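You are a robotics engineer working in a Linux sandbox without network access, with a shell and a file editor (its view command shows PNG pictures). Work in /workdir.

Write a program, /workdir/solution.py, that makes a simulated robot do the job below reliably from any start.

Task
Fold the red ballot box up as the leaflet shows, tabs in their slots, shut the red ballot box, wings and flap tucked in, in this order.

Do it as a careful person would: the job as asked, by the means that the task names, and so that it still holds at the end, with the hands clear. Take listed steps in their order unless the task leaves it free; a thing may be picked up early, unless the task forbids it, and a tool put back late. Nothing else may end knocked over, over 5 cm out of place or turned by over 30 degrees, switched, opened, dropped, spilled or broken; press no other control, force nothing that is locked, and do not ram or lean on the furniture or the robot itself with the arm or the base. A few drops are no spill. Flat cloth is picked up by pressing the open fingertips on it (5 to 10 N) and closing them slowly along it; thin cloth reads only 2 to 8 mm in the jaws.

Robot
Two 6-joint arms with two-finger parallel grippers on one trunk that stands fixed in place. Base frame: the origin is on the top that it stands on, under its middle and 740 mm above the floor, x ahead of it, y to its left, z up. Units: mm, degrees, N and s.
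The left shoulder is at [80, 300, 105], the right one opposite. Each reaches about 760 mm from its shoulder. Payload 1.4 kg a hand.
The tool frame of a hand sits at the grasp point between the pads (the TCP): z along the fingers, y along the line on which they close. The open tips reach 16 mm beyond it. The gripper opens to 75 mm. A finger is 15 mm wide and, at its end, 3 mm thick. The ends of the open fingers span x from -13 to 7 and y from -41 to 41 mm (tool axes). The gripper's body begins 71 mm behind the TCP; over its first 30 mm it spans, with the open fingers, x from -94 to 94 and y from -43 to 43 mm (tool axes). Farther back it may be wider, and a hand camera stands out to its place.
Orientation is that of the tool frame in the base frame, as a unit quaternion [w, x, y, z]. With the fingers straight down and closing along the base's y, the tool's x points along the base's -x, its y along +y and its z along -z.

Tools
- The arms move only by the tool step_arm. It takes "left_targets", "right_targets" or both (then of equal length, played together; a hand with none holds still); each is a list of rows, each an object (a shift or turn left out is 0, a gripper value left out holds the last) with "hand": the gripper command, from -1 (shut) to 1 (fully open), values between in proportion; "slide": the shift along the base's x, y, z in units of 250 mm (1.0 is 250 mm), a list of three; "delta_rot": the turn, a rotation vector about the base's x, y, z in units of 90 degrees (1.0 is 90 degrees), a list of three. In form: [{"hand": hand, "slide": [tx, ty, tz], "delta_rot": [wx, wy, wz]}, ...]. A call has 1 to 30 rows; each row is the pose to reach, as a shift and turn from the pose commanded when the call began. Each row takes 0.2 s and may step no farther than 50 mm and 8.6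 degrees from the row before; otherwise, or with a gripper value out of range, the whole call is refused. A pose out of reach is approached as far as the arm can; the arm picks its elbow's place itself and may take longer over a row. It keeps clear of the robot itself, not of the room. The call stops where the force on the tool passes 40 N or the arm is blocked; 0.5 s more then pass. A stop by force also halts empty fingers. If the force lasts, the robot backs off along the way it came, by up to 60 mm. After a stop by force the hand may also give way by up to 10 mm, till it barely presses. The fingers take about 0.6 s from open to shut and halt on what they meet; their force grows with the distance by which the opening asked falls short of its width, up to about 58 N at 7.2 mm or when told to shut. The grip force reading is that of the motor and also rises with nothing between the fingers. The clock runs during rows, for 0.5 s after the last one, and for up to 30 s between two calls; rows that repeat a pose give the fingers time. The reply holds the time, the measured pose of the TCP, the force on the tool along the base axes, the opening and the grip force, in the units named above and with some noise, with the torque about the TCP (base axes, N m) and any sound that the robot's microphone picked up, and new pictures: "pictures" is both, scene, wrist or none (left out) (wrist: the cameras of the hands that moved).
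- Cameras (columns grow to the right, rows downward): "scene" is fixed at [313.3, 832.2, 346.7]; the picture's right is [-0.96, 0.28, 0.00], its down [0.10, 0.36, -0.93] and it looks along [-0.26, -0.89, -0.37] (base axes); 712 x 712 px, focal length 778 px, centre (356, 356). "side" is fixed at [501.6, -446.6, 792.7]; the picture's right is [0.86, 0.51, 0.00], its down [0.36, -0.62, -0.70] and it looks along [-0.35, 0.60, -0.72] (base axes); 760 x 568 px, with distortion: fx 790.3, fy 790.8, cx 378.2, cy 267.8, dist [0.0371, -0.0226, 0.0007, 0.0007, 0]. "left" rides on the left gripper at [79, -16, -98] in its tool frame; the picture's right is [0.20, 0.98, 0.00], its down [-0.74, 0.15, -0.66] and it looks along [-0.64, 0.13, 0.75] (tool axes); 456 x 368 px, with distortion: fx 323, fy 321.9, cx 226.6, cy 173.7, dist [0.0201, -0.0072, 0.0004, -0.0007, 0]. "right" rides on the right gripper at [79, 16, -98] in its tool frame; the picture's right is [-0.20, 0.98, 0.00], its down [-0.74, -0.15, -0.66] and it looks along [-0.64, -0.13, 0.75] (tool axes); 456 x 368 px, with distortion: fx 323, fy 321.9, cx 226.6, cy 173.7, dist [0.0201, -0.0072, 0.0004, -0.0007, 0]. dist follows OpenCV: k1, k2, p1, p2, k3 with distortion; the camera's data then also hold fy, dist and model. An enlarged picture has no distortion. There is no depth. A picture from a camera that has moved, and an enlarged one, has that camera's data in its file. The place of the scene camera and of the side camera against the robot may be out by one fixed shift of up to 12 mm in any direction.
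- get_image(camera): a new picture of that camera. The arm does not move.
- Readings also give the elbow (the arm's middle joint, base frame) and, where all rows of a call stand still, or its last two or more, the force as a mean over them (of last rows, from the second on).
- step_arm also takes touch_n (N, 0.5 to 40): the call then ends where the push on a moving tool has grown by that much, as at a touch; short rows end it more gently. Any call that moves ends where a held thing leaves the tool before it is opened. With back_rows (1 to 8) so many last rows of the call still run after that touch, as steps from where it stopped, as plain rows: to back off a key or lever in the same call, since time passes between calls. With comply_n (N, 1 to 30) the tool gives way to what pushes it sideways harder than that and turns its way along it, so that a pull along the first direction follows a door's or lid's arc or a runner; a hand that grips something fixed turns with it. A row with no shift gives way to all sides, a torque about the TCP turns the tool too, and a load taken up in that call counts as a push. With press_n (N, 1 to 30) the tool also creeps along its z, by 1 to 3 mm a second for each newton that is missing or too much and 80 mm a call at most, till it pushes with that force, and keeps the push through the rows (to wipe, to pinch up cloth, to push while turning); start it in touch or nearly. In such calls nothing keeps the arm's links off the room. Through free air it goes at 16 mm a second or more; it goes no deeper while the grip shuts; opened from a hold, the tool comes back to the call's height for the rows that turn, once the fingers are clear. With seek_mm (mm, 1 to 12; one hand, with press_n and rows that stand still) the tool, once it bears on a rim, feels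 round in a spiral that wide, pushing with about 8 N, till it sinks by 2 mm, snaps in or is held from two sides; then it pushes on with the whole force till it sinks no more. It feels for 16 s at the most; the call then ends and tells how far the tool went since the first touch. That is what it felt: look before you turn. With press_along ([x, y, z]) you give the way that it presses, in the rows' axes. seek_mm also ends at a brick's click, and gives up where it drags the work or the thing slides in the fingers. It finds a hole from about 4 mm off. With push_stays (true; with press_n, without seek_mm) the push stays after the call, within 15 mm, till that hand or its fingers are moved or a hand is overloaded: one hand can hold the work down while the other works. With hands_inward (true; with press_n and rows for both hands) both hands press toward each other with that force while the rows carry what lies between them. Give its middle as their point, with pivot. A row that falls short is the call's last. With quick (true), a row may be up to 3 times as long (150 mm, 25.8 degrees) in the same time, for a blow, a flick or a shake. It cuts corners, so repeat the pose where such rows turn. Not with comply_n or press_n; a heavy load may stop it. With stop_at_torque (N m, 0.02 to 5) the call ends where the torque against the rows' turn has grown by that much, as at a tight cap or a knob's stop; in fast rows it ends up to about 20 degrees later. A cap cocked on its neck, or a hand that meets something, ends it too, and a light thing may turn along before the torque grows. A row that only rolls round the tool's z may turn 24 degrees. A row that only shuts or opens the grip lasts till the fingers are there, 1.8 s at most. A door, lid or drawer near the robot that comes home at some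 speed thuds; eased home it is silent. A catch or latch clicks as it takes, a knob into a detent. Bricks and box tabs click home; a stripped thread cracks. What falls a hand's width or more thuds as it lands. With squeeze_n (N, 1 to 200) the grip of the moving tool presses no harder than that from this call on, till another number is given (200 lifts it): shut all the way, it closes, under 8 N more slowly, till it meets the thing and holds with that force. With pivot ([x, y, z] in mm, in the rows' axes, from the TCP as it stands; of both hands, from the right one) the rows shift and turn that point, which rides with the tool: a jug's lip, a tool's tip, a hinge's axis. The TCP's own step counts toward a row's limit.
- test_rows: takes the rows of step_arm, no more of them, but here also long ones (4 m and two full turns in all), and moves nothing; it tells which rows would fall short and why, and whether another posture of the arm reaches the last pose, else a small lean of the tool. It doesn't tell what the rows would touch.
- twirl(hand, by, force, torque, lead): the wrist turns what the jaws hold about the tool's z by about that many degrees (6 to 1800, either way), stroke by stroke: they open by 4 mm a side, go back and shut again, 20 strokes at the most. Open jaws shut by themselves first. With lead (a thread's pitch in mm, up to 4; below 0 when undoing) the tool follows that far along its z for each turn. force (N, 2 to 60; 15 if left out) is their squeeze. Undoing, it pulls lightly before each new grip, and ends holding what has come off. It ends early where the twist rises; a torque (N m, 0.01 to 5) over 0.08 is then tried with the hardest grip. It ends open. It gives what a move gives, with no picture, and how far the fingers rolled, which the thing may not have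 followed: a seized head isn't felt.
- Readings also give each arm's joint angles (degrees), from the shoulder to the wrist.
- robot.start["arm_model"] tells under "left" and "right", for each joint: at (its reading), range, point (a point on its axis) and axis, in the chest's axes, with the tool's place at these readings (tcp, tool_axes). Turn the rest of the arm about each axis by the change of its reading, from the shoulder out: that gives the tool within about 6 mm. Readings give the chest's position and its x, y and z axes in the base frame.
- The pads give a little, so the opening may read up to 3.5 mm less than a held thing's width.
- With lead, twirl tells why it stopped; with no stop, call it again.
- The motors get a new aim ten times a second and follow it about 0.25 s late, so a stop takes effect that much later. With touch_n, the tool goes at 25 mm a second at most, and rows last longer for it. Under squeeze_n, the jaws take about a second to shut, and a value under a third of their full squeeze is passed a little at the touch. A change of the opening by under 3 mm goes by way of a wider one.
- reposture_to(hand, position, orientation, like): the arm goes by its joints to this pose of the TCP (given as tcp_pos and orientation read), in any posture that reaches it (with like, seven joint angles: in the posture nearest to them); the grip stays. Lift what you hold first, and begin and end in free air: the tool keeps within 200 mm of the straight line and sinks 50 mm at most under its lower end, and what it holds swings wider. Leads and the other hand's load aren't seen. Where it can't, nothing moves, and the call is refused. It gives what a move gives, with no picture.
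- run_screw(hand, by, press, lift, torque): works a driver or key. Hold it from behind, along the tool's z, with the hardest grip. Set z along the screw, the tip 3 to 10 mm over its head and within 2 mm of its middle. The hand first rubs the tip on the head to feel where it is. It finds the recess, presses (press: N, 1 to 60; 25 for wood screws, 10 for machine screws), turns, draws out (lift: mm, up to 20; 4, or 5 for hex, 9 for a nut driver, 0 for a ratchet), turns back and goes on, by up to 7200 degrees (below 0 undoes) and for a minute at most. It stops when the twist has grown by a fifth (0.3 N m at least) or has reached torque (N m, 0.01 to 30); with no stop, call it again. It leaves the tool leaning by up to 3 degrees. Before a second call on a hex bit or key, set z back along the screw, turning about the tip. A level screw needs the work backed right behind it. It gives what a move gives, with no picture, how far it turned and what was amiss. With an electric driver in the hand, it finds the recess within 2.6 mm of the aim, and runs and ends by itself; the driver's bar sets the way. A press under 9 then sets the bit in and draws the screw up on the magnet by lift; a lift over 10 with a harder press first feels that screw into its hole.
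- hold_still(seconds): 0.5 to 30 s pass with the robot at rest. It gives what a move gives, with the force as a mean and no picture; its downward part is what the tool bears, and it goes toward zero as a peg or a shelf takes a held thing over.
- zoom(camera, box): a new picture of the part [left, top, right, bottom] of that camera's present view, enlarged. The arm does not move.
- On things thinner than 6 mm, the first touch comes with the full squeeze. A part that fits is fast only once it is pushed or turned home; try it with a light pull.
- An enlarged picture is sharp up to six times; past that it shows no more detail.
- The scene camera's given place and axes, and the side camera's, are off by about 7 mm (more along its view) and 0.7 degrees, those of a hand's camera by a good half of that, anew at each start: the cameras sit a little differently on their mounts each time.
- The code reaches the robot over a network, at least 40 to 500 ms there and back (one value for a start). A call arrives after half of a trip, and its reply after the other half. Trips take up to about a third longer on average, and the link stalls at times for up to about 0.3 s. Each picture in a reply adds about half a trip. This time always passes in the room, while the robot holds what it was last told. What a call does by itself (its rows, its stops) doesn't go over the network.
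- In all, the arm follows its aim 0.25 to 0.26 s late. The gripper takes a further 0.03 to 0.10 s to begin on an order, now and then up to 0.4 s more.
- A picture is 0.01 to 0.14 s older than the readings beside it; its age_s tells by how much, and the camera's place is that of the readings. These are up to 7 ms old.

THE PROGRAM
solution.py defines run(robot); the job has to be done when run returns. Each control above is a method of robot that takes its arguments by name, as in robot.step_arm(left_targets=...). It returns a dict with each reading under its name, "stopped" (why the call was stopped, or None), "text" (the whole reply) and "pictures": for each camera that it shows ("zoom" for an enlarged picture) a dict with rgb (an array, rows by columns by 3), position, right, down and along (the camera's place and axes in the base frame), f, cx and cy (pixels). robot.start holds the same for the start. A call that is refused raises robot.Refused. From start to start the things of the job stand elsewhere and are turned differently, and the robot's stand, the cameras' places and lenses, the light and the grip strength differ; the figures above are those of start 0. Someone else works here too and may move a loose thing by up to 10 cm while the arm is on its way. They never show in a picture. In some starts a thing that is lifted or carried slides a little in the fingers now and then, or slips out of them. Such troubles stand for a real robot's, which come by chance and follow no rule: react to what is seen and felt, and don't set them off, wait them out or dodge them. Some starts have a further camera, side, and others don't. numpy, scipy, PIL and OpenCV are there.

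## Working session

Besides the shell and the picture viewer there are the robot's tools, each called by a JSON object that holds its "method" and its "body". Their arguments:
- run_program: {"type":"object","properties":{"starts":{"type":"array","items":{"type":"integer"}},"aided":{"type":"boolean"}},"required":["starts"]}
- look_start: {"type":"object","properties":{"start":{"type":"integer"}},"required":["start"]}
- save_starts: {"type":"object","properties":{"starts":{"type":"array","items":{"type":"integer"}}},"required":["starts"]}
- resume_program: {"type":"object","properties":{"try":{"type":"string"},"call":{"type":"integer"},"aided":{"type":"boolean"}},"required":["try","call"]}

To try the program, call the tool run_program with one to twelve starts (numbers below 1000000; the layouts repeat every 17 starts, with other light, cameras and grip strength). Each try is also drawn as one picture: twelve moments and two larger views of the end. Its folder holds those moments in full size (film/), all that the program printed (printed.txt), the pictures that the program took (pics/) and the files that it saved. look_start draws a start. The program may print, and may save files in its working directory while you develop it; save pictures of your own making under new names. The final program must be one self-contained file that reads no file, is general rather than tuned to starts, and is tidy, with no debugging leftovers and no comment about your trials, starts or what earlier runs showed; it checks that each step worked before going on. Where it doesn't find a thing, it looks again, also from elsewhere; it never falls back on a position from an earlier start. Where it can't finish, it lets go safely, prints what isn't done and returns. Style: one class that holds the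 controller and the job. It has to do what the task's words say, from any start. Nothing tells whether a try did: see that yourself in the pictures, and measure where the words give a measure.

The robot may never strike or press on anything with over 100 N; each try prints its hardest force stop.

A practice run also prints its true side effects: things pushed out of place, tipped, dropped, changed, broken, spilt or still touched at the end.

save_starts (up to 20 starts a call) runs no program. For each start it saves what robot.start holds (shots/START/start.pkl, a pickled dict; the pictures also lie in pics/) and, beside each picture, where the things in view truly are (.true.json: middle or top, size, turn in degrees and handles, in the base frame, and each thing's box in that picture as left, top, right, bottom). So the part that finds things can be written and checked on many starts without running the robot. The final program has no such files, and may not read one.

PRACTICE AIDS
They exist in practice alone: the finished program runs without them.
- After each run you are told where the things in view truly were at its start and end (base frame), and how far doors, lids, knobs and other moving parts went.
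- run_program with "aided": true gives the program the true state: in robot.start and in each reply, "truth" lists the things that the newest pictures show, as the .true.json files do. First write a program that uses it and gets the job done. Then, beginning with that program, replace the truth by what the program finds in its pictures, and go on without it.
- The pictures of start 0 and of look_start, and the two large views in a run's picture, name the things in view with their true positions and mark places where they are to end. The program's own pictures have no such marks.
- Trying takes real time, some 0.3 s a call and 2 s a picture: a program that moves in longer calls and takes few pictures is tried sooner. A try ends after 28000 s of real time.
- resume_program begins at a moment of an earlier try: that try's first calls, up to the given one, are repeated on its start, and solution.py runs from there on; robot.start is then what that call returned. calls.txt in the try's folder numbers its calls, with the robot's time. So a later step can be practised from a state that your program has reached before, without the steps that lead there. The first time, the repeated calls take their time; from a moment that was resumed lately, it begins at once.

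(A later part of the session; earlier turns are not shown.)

View /workdir/pics/scenes0.png

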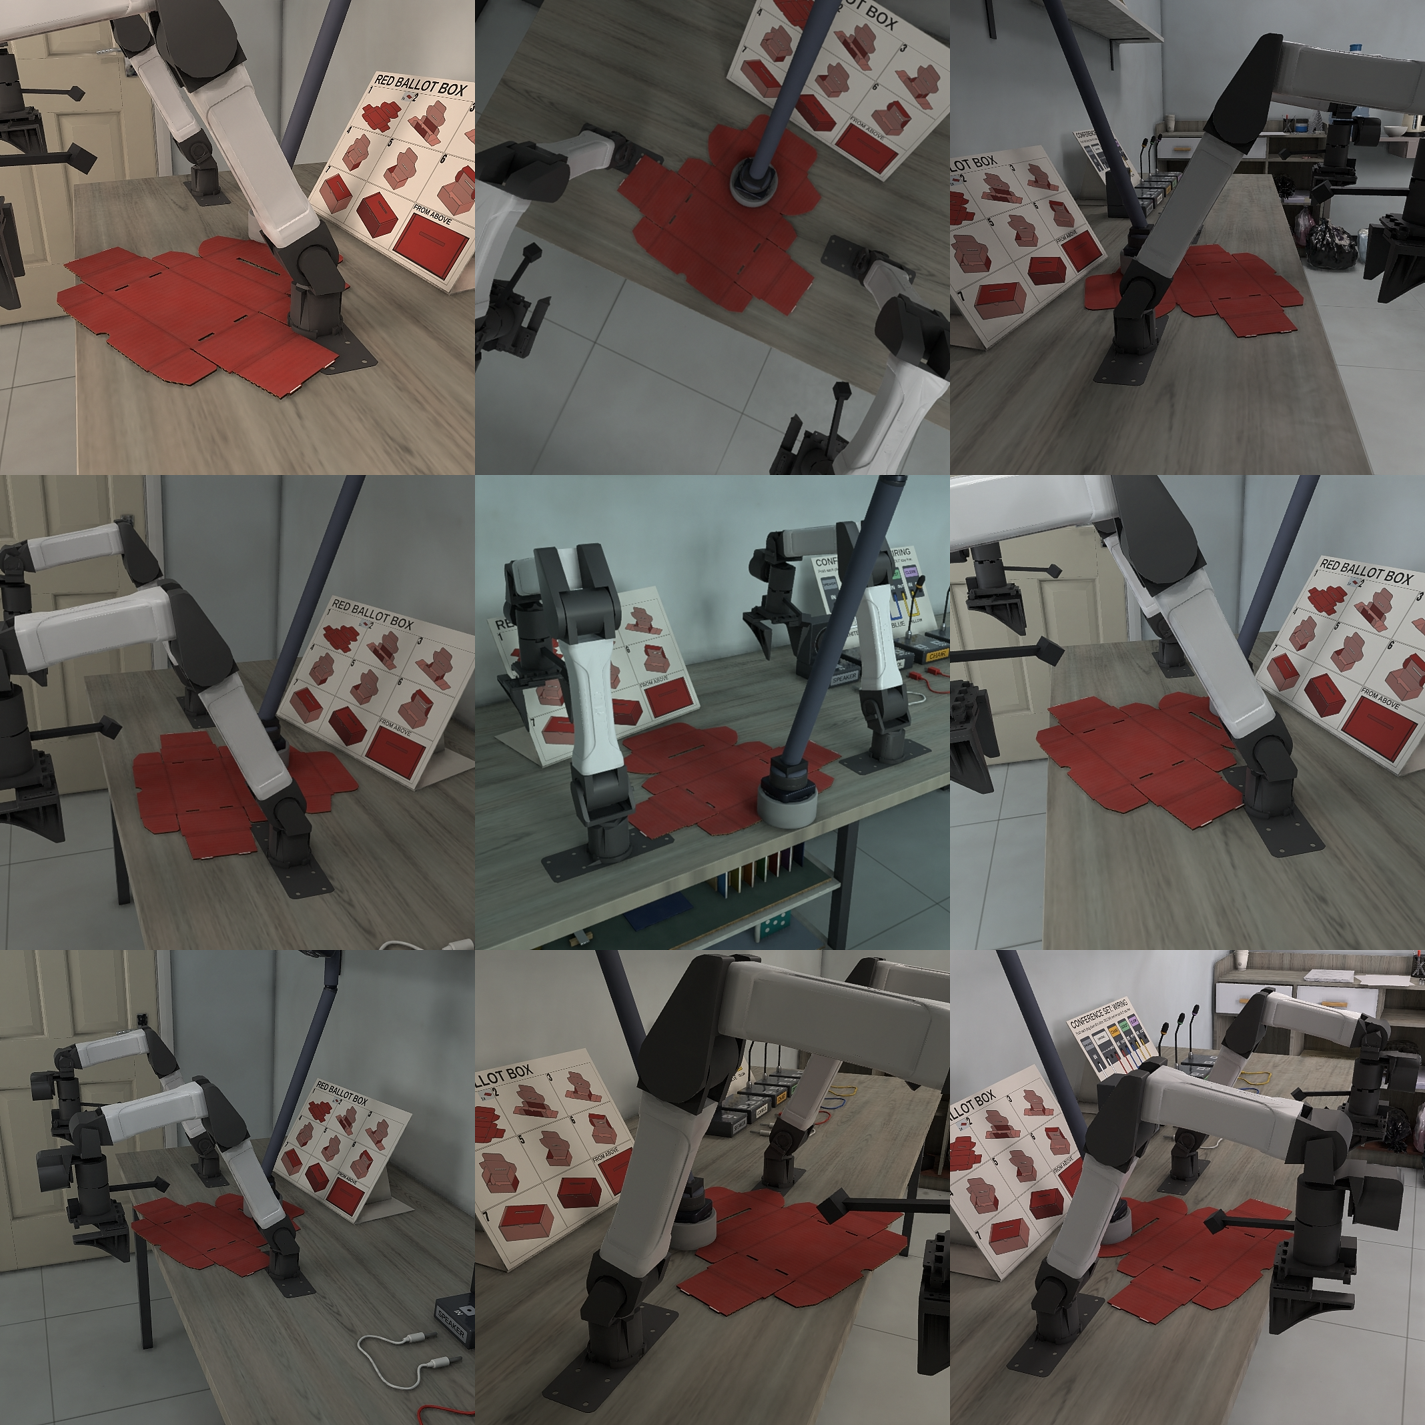

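View /workdir/pics/scenes1.png

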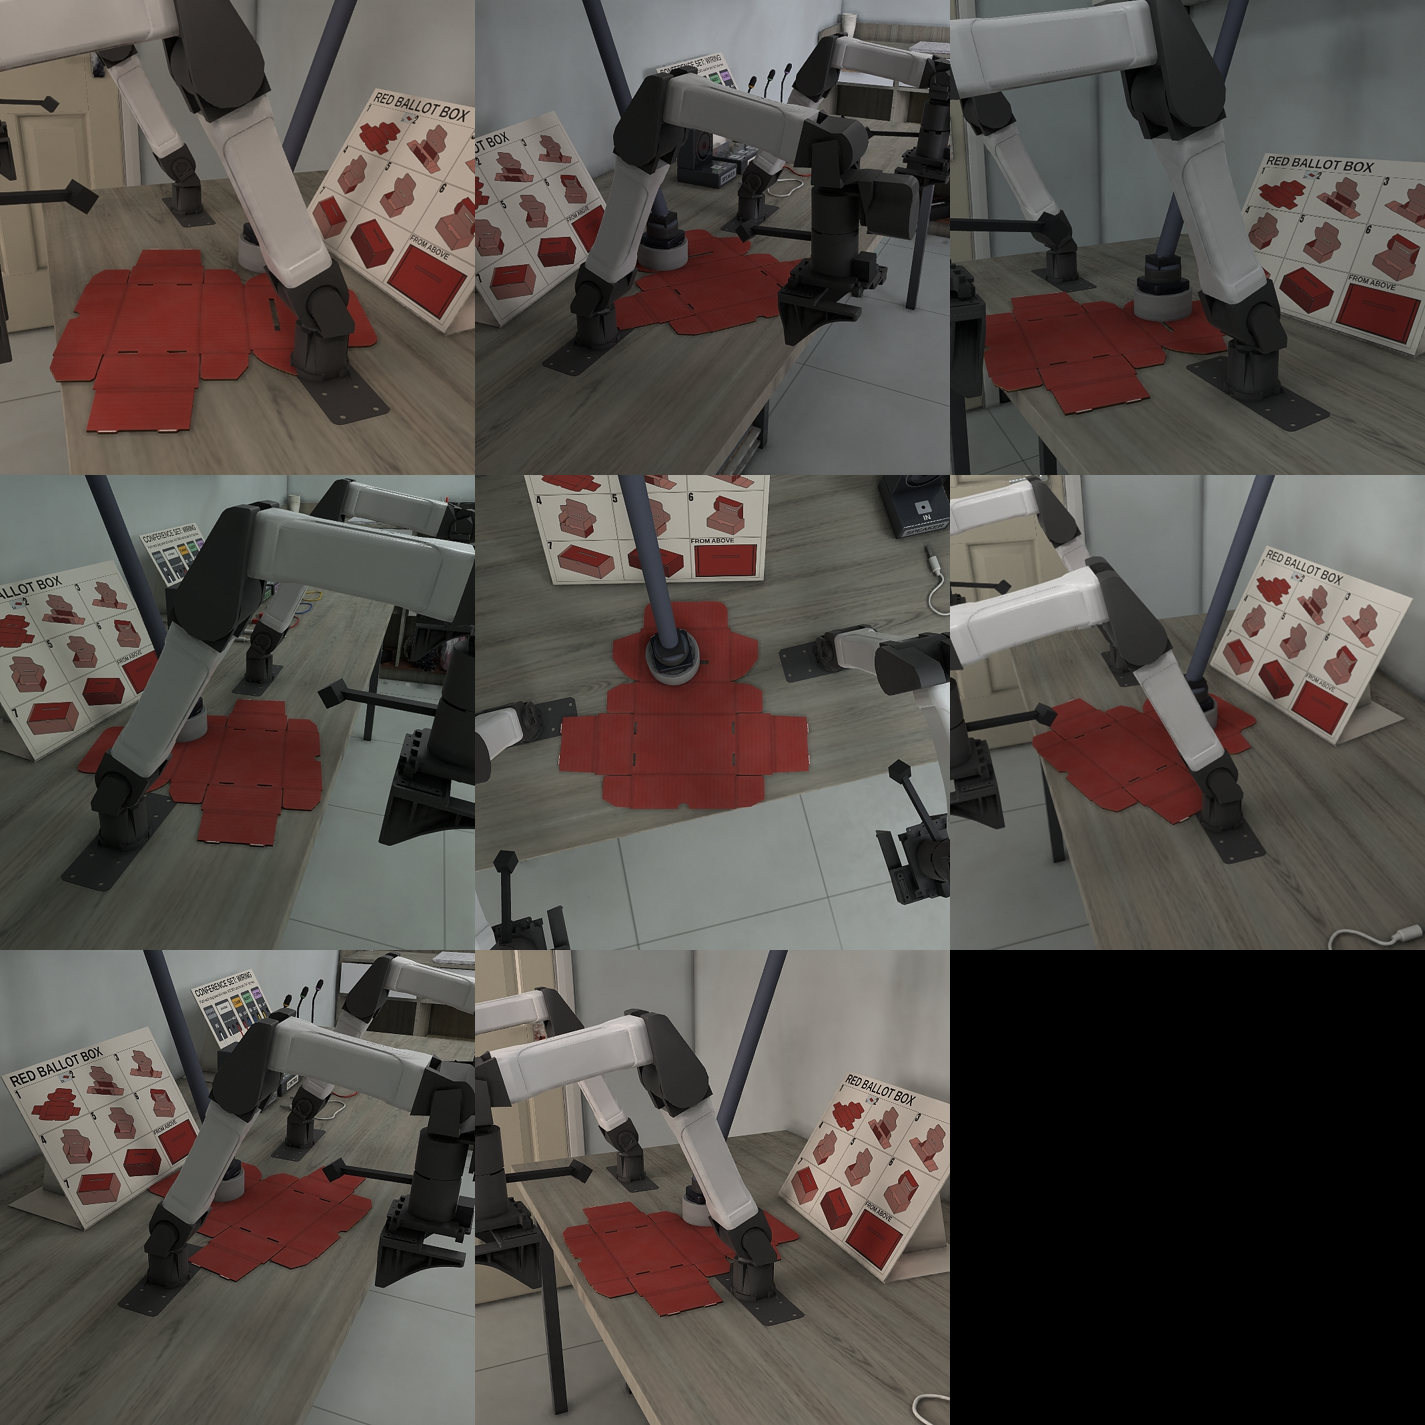

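View /workdir/pics/sides.png

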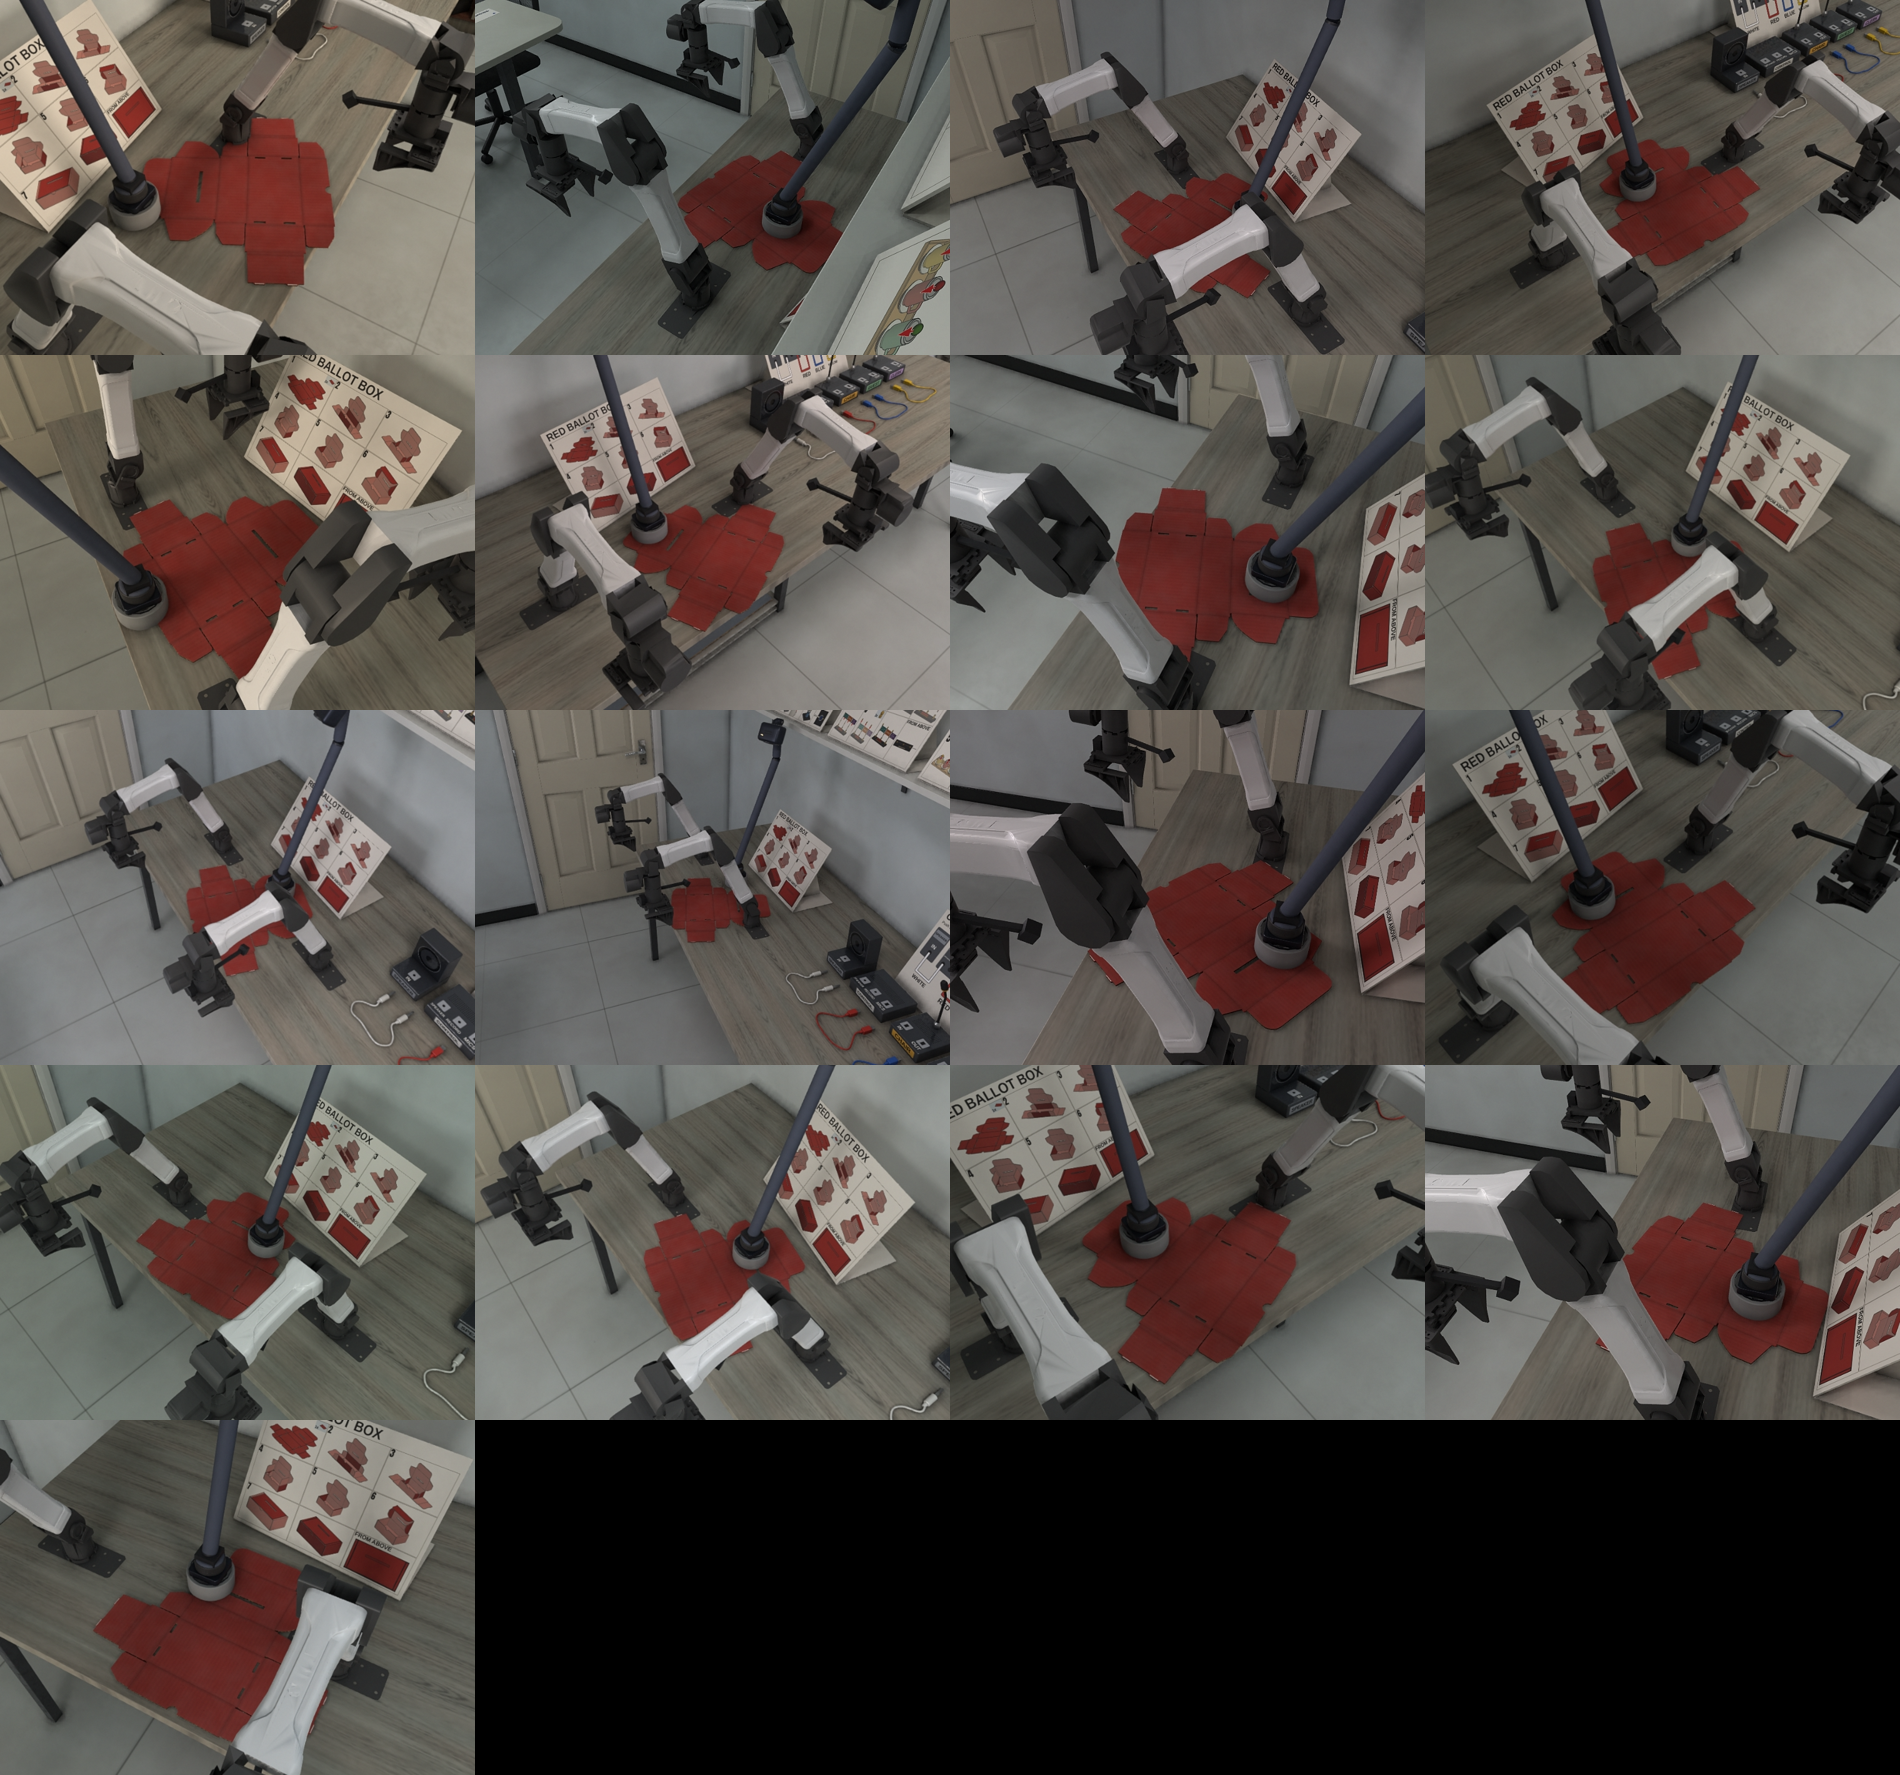

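```bash
cd /workdir; cat > solution.py <<'E'
import numpy as np, json
from PIL import Image
def run(robot):
    print(json.dumps(robot.start.get('truth'))[:6000])
    s=robot.start['pictures']['side']
    if abs(s['position'][0]-552.7)<1:
        for n,b in enumerate([[375,0,760,290],[400,20,580,140],[540,60,740,200],[370,100,560,240],[500,140,700,290]]):
            r=robot.zoom(camera='side',box=b)
            p=r['pictures']['zoom']; print(p['rgb'].shape,p['f'],r['t'] if 't' in r else None, r['text'])
    else:
        for n,b in enumerate([[100,170,520,520],[110,300,310,520],[300,300,520,520],[180,170,450,350]]):
            r=robot.zoom(camera='scene',box=b)
            p=r['pictures']['zoom']; print(p['rgb'].shape,p['f'], r['text'])
E
```

```text
(no output)
```

{"method": "run_program", "body": {"starts": [16,13], "aided": true}}

```text
start 16: the program ran to its end; ended at 1 s after 5 calls; force stops 0; side effects: none; picture: runs/002_start16/film.png
truly, at the start (base frame, mm): red ballot box middle [167.0, 83.0, 2.0], turned 89.0 degrees; red ballot box right front ear middle [255.0, 202.0, 2.0], turned to -0.0 degrees (shut 90.0, open 0.0); red ballot box right inner wall middle [169.0, 282.0, 2.0], turned to 0.0 degrees (shut 90.0, open 0.0); red ballot box right wall top middle [169.0, 248.0, 2.0], turned to 0.0 degrees (shut 90.0, open 0.0); red ballot box right outer wall middle [168.0, 213.0, 2.0], turned to -0.0 degrees (shut 90.0, open 0.0); red ballot box front wall middle [255.0, 82.0, 2.0], turned to 0.0 degrees (shut 90.0, open 0.0); red ballot box left inner wall middle [165.0, -116.0, 2.0], turned to 0.0 degrees (shut 90.0, open 0.0); red ballot box left front ear middle [253.0, -38.0, 2.0], turned to -0.0 degrees (shut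 90.0, open 0.0); red ballot box left wall top middle [165.0, -82.0, 2.0], turned to 0.0 degrees (shut 90.0, open 0.0); red ballot box right back ear middle [82.0, 204.0, 2.0], turned to -0.0 degrees (shut 90.0, open 0.0); red ballot box left outer wall middle [166.0, -47.0, 2.0], turned to -0.0 degrees (shut 90.0, open 0.0); red ballot box back wall middle [79.0, 84.0, 2.0], turned to -0.0 degrees (shut 90.0, open 0.0); red ballot box left back ear middle [79.0, -36.0, 2.0], turned to 0.0 degrees (shut 90.0, open 0.0); red ballot box right lid wing middle [-7.0, 195.0, 2.0], turned to 0.0 degrees (shut 90.0, open 0.0)
truly, at the end (base frame, mm): red ballot box middle [167.0, 83.0, 2.0], turned 89.0 degrees; red ballot box right front ear middle [255.0, 202.0, 2.0], turned to -0.0 degrees (shut 90.0, open 0.0); red ballot box right inner wall middle [169.0, 282.0, 2.0], turned to 0.0 degrees (shut 90.0, open 0.0); red ballot box right wall top middle [169.0, 248.0, 2.0], turned to 0.0 degrees (shut 90.0, open 0.0); red ballot box right outer wall middle [168.0, 213.0, 2.0], turned to -0.0 degrees (shut 90.0, open 0.0); red ballot box front wall middle [255.0, 82.0, 2.0], turned to 0.0 degrees (shut 90.0, open 0.0); red ballot box left inner wall middle [165.0, -116.0, 2.0], turned to 0.0 degrees (shut 90.0, open 0.0); red ballot box left front ear middle [253.0, -38.0, 2.0], turned to -0.0 degrees (shut 90.0, open 0.0); red ballot box left wall top middle [165.0, -82.0, 2.0], turned to 0.0 degrees (shut 90.0, open 0.0); red ballot box right back ear middle [82.0, 204.0, 2.0], turned to -0.0 degrees (shut 90.0, open 0.0); red ballot box left outer wall middle [166.0, -47.0, 2.0], turned to -0.0 degrees (shut 90.0, open 0.0); red ballot box back wall middle [79.0,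 84.0, 2.0], turned to -0.0 degrees (shut 90.0, open 0.0); red ballot box left back ear middle [79.0, -36.0, 2.0], turned to 0.0 degrees (shut 90.0, open 0.0); red ballot box right lid wing middle [-7.0, 195.0, 2.0], turned to 0.0 degrees (shut 90.0, open 0.0)
truly, parts that move: red ballot box right front ear turns from 90 (shut) to 0 (open) degrees: -0 at the start, -0 to -0 on the way, -0 at the end; red ballot box right inner wall turns from 90 (shut) to 0 (open) degrees: 0 at the start, 0 to 0 on the way, 0 at the end; red ballot box right wall top turns from 90 (shut) to 0 (open) degrees: 0 at the start, 0 to 0 on the way, 0 at the end; red ballot box right outer wall turns from 90 (shut) to 0 (open) degrees: -0 at the start, -0 to -0 on the way, -0 at the end; red ballot box front wall turns from 90 (shut) to 0 (open) degrees: 0 at the start, 0 to 0 on the way, 0 at the end; red ballot box left inner wall turns from 90 (shut) to 0 (open) degrees: 0 at the start, 0 to 0 on the way, 0 at the end; red ballot box left front ear turns from 90 (shut) to 0 (open) degrees: -0 at the start, -0 to -0 on the way, -0 at the end; red ballot box left wall top turns from 90 (shut) to 0 (open) degrees: 0 at the start, 0 to 0 on the way, 0 at the end
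moves": "turns", "axis": [1.0, -0.01, 0.0], "pivot": [169.0, 244.0, 2.0], "now": 0.0, "shut_open": [90.0, 0.0]}, {"name": "red ballot box right outer wall", "centre": [168.0, 213.0, 2.0], "moves": "turns", "axis": [1.0, -0.01, 0.0], "pivot": [168.0, 181.0, 2.0], "now": -0.0, "shut_open": [90.0, 0.0]}, {"name": "red ballot box front wall", "centre": [255.0, 82.0, 2.0], "moves": "turns", "axis": [-0.01, -1.0, 0.0], "pivot": [224.0, 82.0, 2.0], "now": 0.0, "shut_open": [90.0, 0.0]}, {"name": "red ballot box left inner wall", "centre": [165.0, -116.0, 2.0], "handles": [[165.0, -139.0, 2.0]], "moves": "turns", "axis": [-1.0, 0.01, 0.0], "pivot": [165.0, -85.0, 2.0], "now": 0.0, "shut_open": [90.0, 0.0]}, {"name": "red ballot box left front ear", "centre": [253.0, -38.0, 2.0], "handles": [[248.0, -57.0, 2.0]], "moves": "turns", "axis": [-1.0, 0.01, 0.0], "pivot": [255.0, -13.0, 2.0], "now": -0.0, "shut_open": [90.0, 0.0]}, {"name": "red ballot box left wall top", "centre": [165.0, -82.0, 2.0], "moves": "turns", "axis": [-1.0, 0.01, 0.0], "pivot": [166.0, -78.0, 2.0], "now": 0.0, "shut_open": [90.0, 0.0]}, {"name": "red ballot box right back ear", "centre": [82.0, 204.0, 2.0], "handles": [[86.0, 223.0, 2.0]], "moves": "turns", "axis": [1.0, -0.01, 0.0], "pivot": [79.0, 179.0, 2.0], "now": -0.0, "shut_open": [90.0, 0.0]}, {"name": "red ballot box left outer wall", "centre": [166.0, -47.0, 2.0], "moves": "turns", "axis": [-1.0, 0.01, 0.0], "pivot": [166.0, -15.0, 2.0], "now": -0.0, "shut_open": [90.0, 0.0]}, {"name": "red ballot box back wall", "centre": [79.0, 84.0, 2.0], "moves": "turns", "axis": [0.01, 1.0, 0.0], "pivot": [111.0, 83.0, 2.0], "now": -0.0, "shut_open": [90.0, 0.0]}, {"name": "red ballot box left back ear", "centre": [79.0, -36.0, 2.0], "handles": [[83.0, -56.0,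 2.0]], "moves": "turns", "axis": [-1.0, 0.01, 0.0], "pivot": [77.0, -11.0, 2.0], "now": 0.0, "shut_open": [90.0, 0.0]}, {"name": "red ballot box right lid wing", "centre": [-7.0, 195.0, 2.0], "handles": [[-18.0, 218.0, 2.0]], "moves": "turns", "axis": [1.0, -0.01, 0.0], "pivot": [-5.0, 172.0, 2.0], "now": 0.0, "shut_open": [90.0, 0.0]}]
(568, 760, 3) 1554.4 None 1.97 times; it has an f, cx and cy of its own
(568, 760, 3) 3347.8 None 4.24 times; it has an f, cx and cy of its own
(568, 760, 3) 3035.1 None 3.84 times; it has an f, cx and cy of its own
(568, 760, 3) 3168.3 None 4.01 times; it has an f, cx and cy of its own
(568, 760, 3) 2999.8 None 3.80 times; it has an f, cx and cy of its own

start 13: the program ran to its end; ended at 2 s after 4 calls; force stops 0; side effects: none; picture: runs/002_start13/film.png
truly, at the start (base frame, mm): red ballot box middle [164.0, -16.0, 2.0], turned 77.0 degrees; red ballot box right inner wall middle [209.0, 177.0, 2.0], turned to 0.0 degrees (shut 90.0, open 0.0); red ballot box left front ear middle [220.0, -153.0, 2.0], turned to -0.0 degrees (shut 90.0, open 0.0); red ballot box right front ear middle [276.0, 80.0, 2.0], turned to -0.0 degrees (shut 90.0, open 0.0); red ballot box right wall top middle [202.0, 144.0, 2.0], turned to 0.0 degrees (shut 90.0, open 0.0); red ballot box right outer wall middle [194.0, 110.0, 2.0], turned to -0.0 degrees (shut 90.0, open 0.0); red ballot box left inner wall middle [118.0, -210.0, 2.0], turned to 0.0 degrees (shut 90.0, open 0.0); red ballot box left wall top middle [126.0, -177.0, 2.0], turned to 0.0 degrees (shut 90.0, open 0.0); red ballot box front wall middle [249.0, -37.0, 2.0], turned to 0.0 degrees (shut 90.0, open 0.0); red ballot box left outer wall middle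 [134.0, -143.0, 2.0], turned to -0.0 degrees (shut 90.0, open 0.0); red ballot box right back ear middle [107.0, 120.0, 2.0], turned to -0.0 degrees (shut 90.0, open 0.0); red ballot box left back ear middle [52.0, -113.0, 2.0], turned to 0.0 degrees (shut 90.0, open 0.0); red ballot box right lid wing middle [19.0, 131.0, 2.0], turned to 0.0 degrees (shut 90.0, open 0.0); red ballot box back wall middle [78.0, 4.0, 2.0], turned to -0.0 degrees (shut 90.0, open 0.0)
truly, at the end (base frame, mm): red ballot box middle [164.0, -16.0, 2.0], turned 77.0 degrees; red ballot box right inner wall middle [209.0, 177.0, 2.0], turned to 0.0 degrees (shut 90.0, open 0.0); red ballot box left front ear middle [220.0, -153.0, 2.0], turned to -0.0 degrees (shut 90.0, open 0.0); red ballot box right front ear middle [276.0, 80.0, 2.0], turned to -0.0 degrees (shut 90.0, open 0.0); red ballot box right wall top middle [202.0, 144.0, 2.0], turned to 0.0 degrees (shut 90.0, open 0.0); red ballot box right outer wall middle [194.0, 110.0, 2.0], turned to -0.0 degrees (shut 90.0, open 0.0); red ballot box left inner wall middle [118.0, -210.0, 2.0], turned to 0.0 degrees (shut 90.0, open 0.0); red ballot box left wall top middle [126.0, -177.0, 2.0], turned to 0.0 degrees (shut 90.0, open 0.0); red ballot box front wall middle [249.0, -37.0, 2.0], turned to 0.0 degrees (shut 90.0, open 0.0); red ballot box left outer wall middle [134.0, -143.0, 2.0], turned to -0.0 degrees (shut 90.0, open 0.0); red ballot box right back ear middle [107.0, 120.0, 2.0], turned to -0.0 degrees (shut 90.0, open 0.0); red ballot box left back ear middle [52.0, -113.0, 2.0], turned to 0.0 degrees (shut 90.0, open 0.0); red ballot box right lid wing middle [19.0, 131.0, 2.0], turned to 0.0 degrees (shut 90.0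, open 0.0); red ballot box back wall middle [78.0, 4.0, 2.0], turned to -0.0 degrees (shut 90.0, open 0.0)
truly, parts that move: red ballot box right inner wall turns from 90 (shut) to 0 (open) degrees: 0 at the start, 0 to 0 on the way, 0 at the end; red ballot box left front ear turns from 90 (shut) to 0 (open) degrees: -0 at the start, -0 to -0 on the way, -0 at the end; red ballot box right front ear turns from 90 (shut) to 0 (open) degrees: -0 at the start, -0 to -0 on the way, -0 at the end; red ballot box right wall top turns from 90 (shut) to 0 (open) degrees: 0 at the start, 0 to 0 on the way, 0 at the end; red ballot box right outer wall turns from 90 (shut) to 0 (open) degrees: -0 at the start, -0 to -0 on the way, -0 at the end; red ballot box left inner wall turns from 90 (shut) to 0 (open) degrees: 0 at the start, 0 to 0 on the way, 0 at the end; red ballot box left wall top turns from 90 (shut) to 0 (open) degrees: 0 at the start, 0 to 0 on the way, 0 at the end; red ballot box front wall turns from 90 (shut) to 0 (open) degrees: 0 at the start, 0 to 0 on the way, 0 at the end
 {"name": "red ballot box right front ear", "centre": [276.0, 80.0, 2.0], "handles": [[276.0, 100.0, 2.0]], "moves": "turns", "axis": [0.97, -0.23, 0.0], "pivot": [272.0, 56.0, 2.0], "now": -0.0, "shut_open": [90.0, 0.0]}, {"name": "red ballot box right wall top", "centre": [202.0, 144.0, 2.0], "moves": "turns", "axis": [0.97, -0.23, 0.0], "pivot": [201.0, 141.0, 2.0], "now": 0.0, "shut_open": [90.0, 0.0]}, {"name": "red ballot box right outer wall", "centre": [194.0, 110.0, 2.0], "moves": "turns", "axis": [0.97, -0.23, 0.0], "pivot": [186.0, 79.0, 2.0], "now": -0.0, "shut_open": [90.0, 0.0]}, {"name": "red ballot box left inner wall", "centre": [118.0, -210.0, 2.0], "handles": [[113.0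, -233.0, 2.0]], "moves": "turns", "axis": [-0.97, 0.23, 0.0], "pivot": [125.0, -180.0, 2.0], "now": 0.0, "shut_open": [90.0, 0.0]}, {"name": "red ballot box left wall top", "centre": [126.0, -177.0, 2.0], "moves": "turns", "axis": [-0.97, 0.23, 0.0], "pivot": [127.0, -173.0, 2.0], "now": 0.0, "shut_open": [90.0, 0.0]}, {"name": "red ballot box front wall", "centre": [249.0, -37.0, 2.0], "moves": "turns", "axis": [-0.23, -0.97, 0.0], "pivot": [219.0, -29.0, 2.0], "now": 0.0, "shut_open": [90.0, 0.0]}, {"name": "red ballot box left outer wall", "centre": [134.0, -143.0, 2.0], "moves": "turns", "axis": [-0.97, 0.23, 0.0], "pivot": [141.0, -112.0, 2.0], "now": -0.0, "shut_open": [90.0, 0.0]}, {"name": "red ballot box right back ear", "centre": [107.0, 120.0, 2.0], "handles": [[115.0, 138.0, 2.0]], "moves": "turns", "axis": [0.97, -0.23, 0.0], "pivot": [99.0, 96.0, 2.0], "now": -0.0, "shut_open": [90.0, 0.0]}, {"name": "red ballot box left back ear", "centre": [52.0, -113.0, 2.0], "handles": [[51.0, -133.0, 2.0]], "moves": "turns", "axis": [-0.97, 0.23, 0.0], "pivot": [55.0, -88.0, 2.0], "now": 0.0, "shut_open": [90.0, 0.0]}, {"name": "red ballot box right lid wing", "centre": [19.0, 131.0, 2.0], "handles": [[13.0, 156.0, 2.0]], "moves": "turns", "axis": [0.97, -0.23, 0.0], "pivot": [16.0, 108.0, 2.0], "now": 0.0, "shut_open": [90.0, 0.0]}, {"name": "red ballot box back wall", "centre": [78.0, 4.0, 2.0], "moves": "turns", "axis": [0.23, 0.97, 0.0], "pivot": [109.0, -3.0, 2.0], "now": -0.0, "shut_open": [90.0, 0.0]}]
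(712, 712, 3) 1367.3 1.70 times; it has an f, cx and cy of its own
(712, 712, 3) 2610.2 3.24 times; it has an f, cx and cy of its own
(712, 712, 3) 2610.2 3.24 times; it has an f, cx and cy of its own
(712, 712, 3) 2126.9 2.64 times; it has an f, cx and cy of its own
```

```bash
cd /workdir; ls runs/002_start16 runs/002_start16/* runs/002_start13/pics; cat runs/002_start16/calls.txt
```

```text
runs/002_start16/calls.txt
runs/002_start16/film.png
runs/002_start16/printed.txt
runs/002_start16/solution.py

runs/002_start13/pics:
000_left.json
000_left.png
000_right.json
000_right.png
000_scene.json
000_scene.png
000_side.json
000_side.png
001_zoom.json
001_zoom.png
002_zoom.json
002_zoom.png
003_zoom.json
003_zoom.png
004_zoom.json
004_zoom.png

runs/002_start16:
calls.txt
film
film.png
pics
printed.txt
solution.py

runs/002_start16/film:
00_0s.png
01_0s.png
02_0s.png
03_0s.png
04_0s.png
05_0s.png
06_1s.png
07_1s.png
08_1s.png
09_1s.png
10_1s.png
11_1s.png

runs/002_start16/pics:
000_left.json
000_left.png
000_right.json
000_right.png
000_scene.json
000_scene.png
000_side.json
000_side.png
001_zoom.json
001_zoom.png
002_zoom.json
002_zoom.png
003_zoom.json
003_zoom.png
004_zoom.json
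004_zoom.png
005_zoom.json
005_zoom.png
1 0.1 s zoom
2 0.2 s zoom
3 0.3 s zoom
4 0.4 s zoom
5 0.5 s zoom
```

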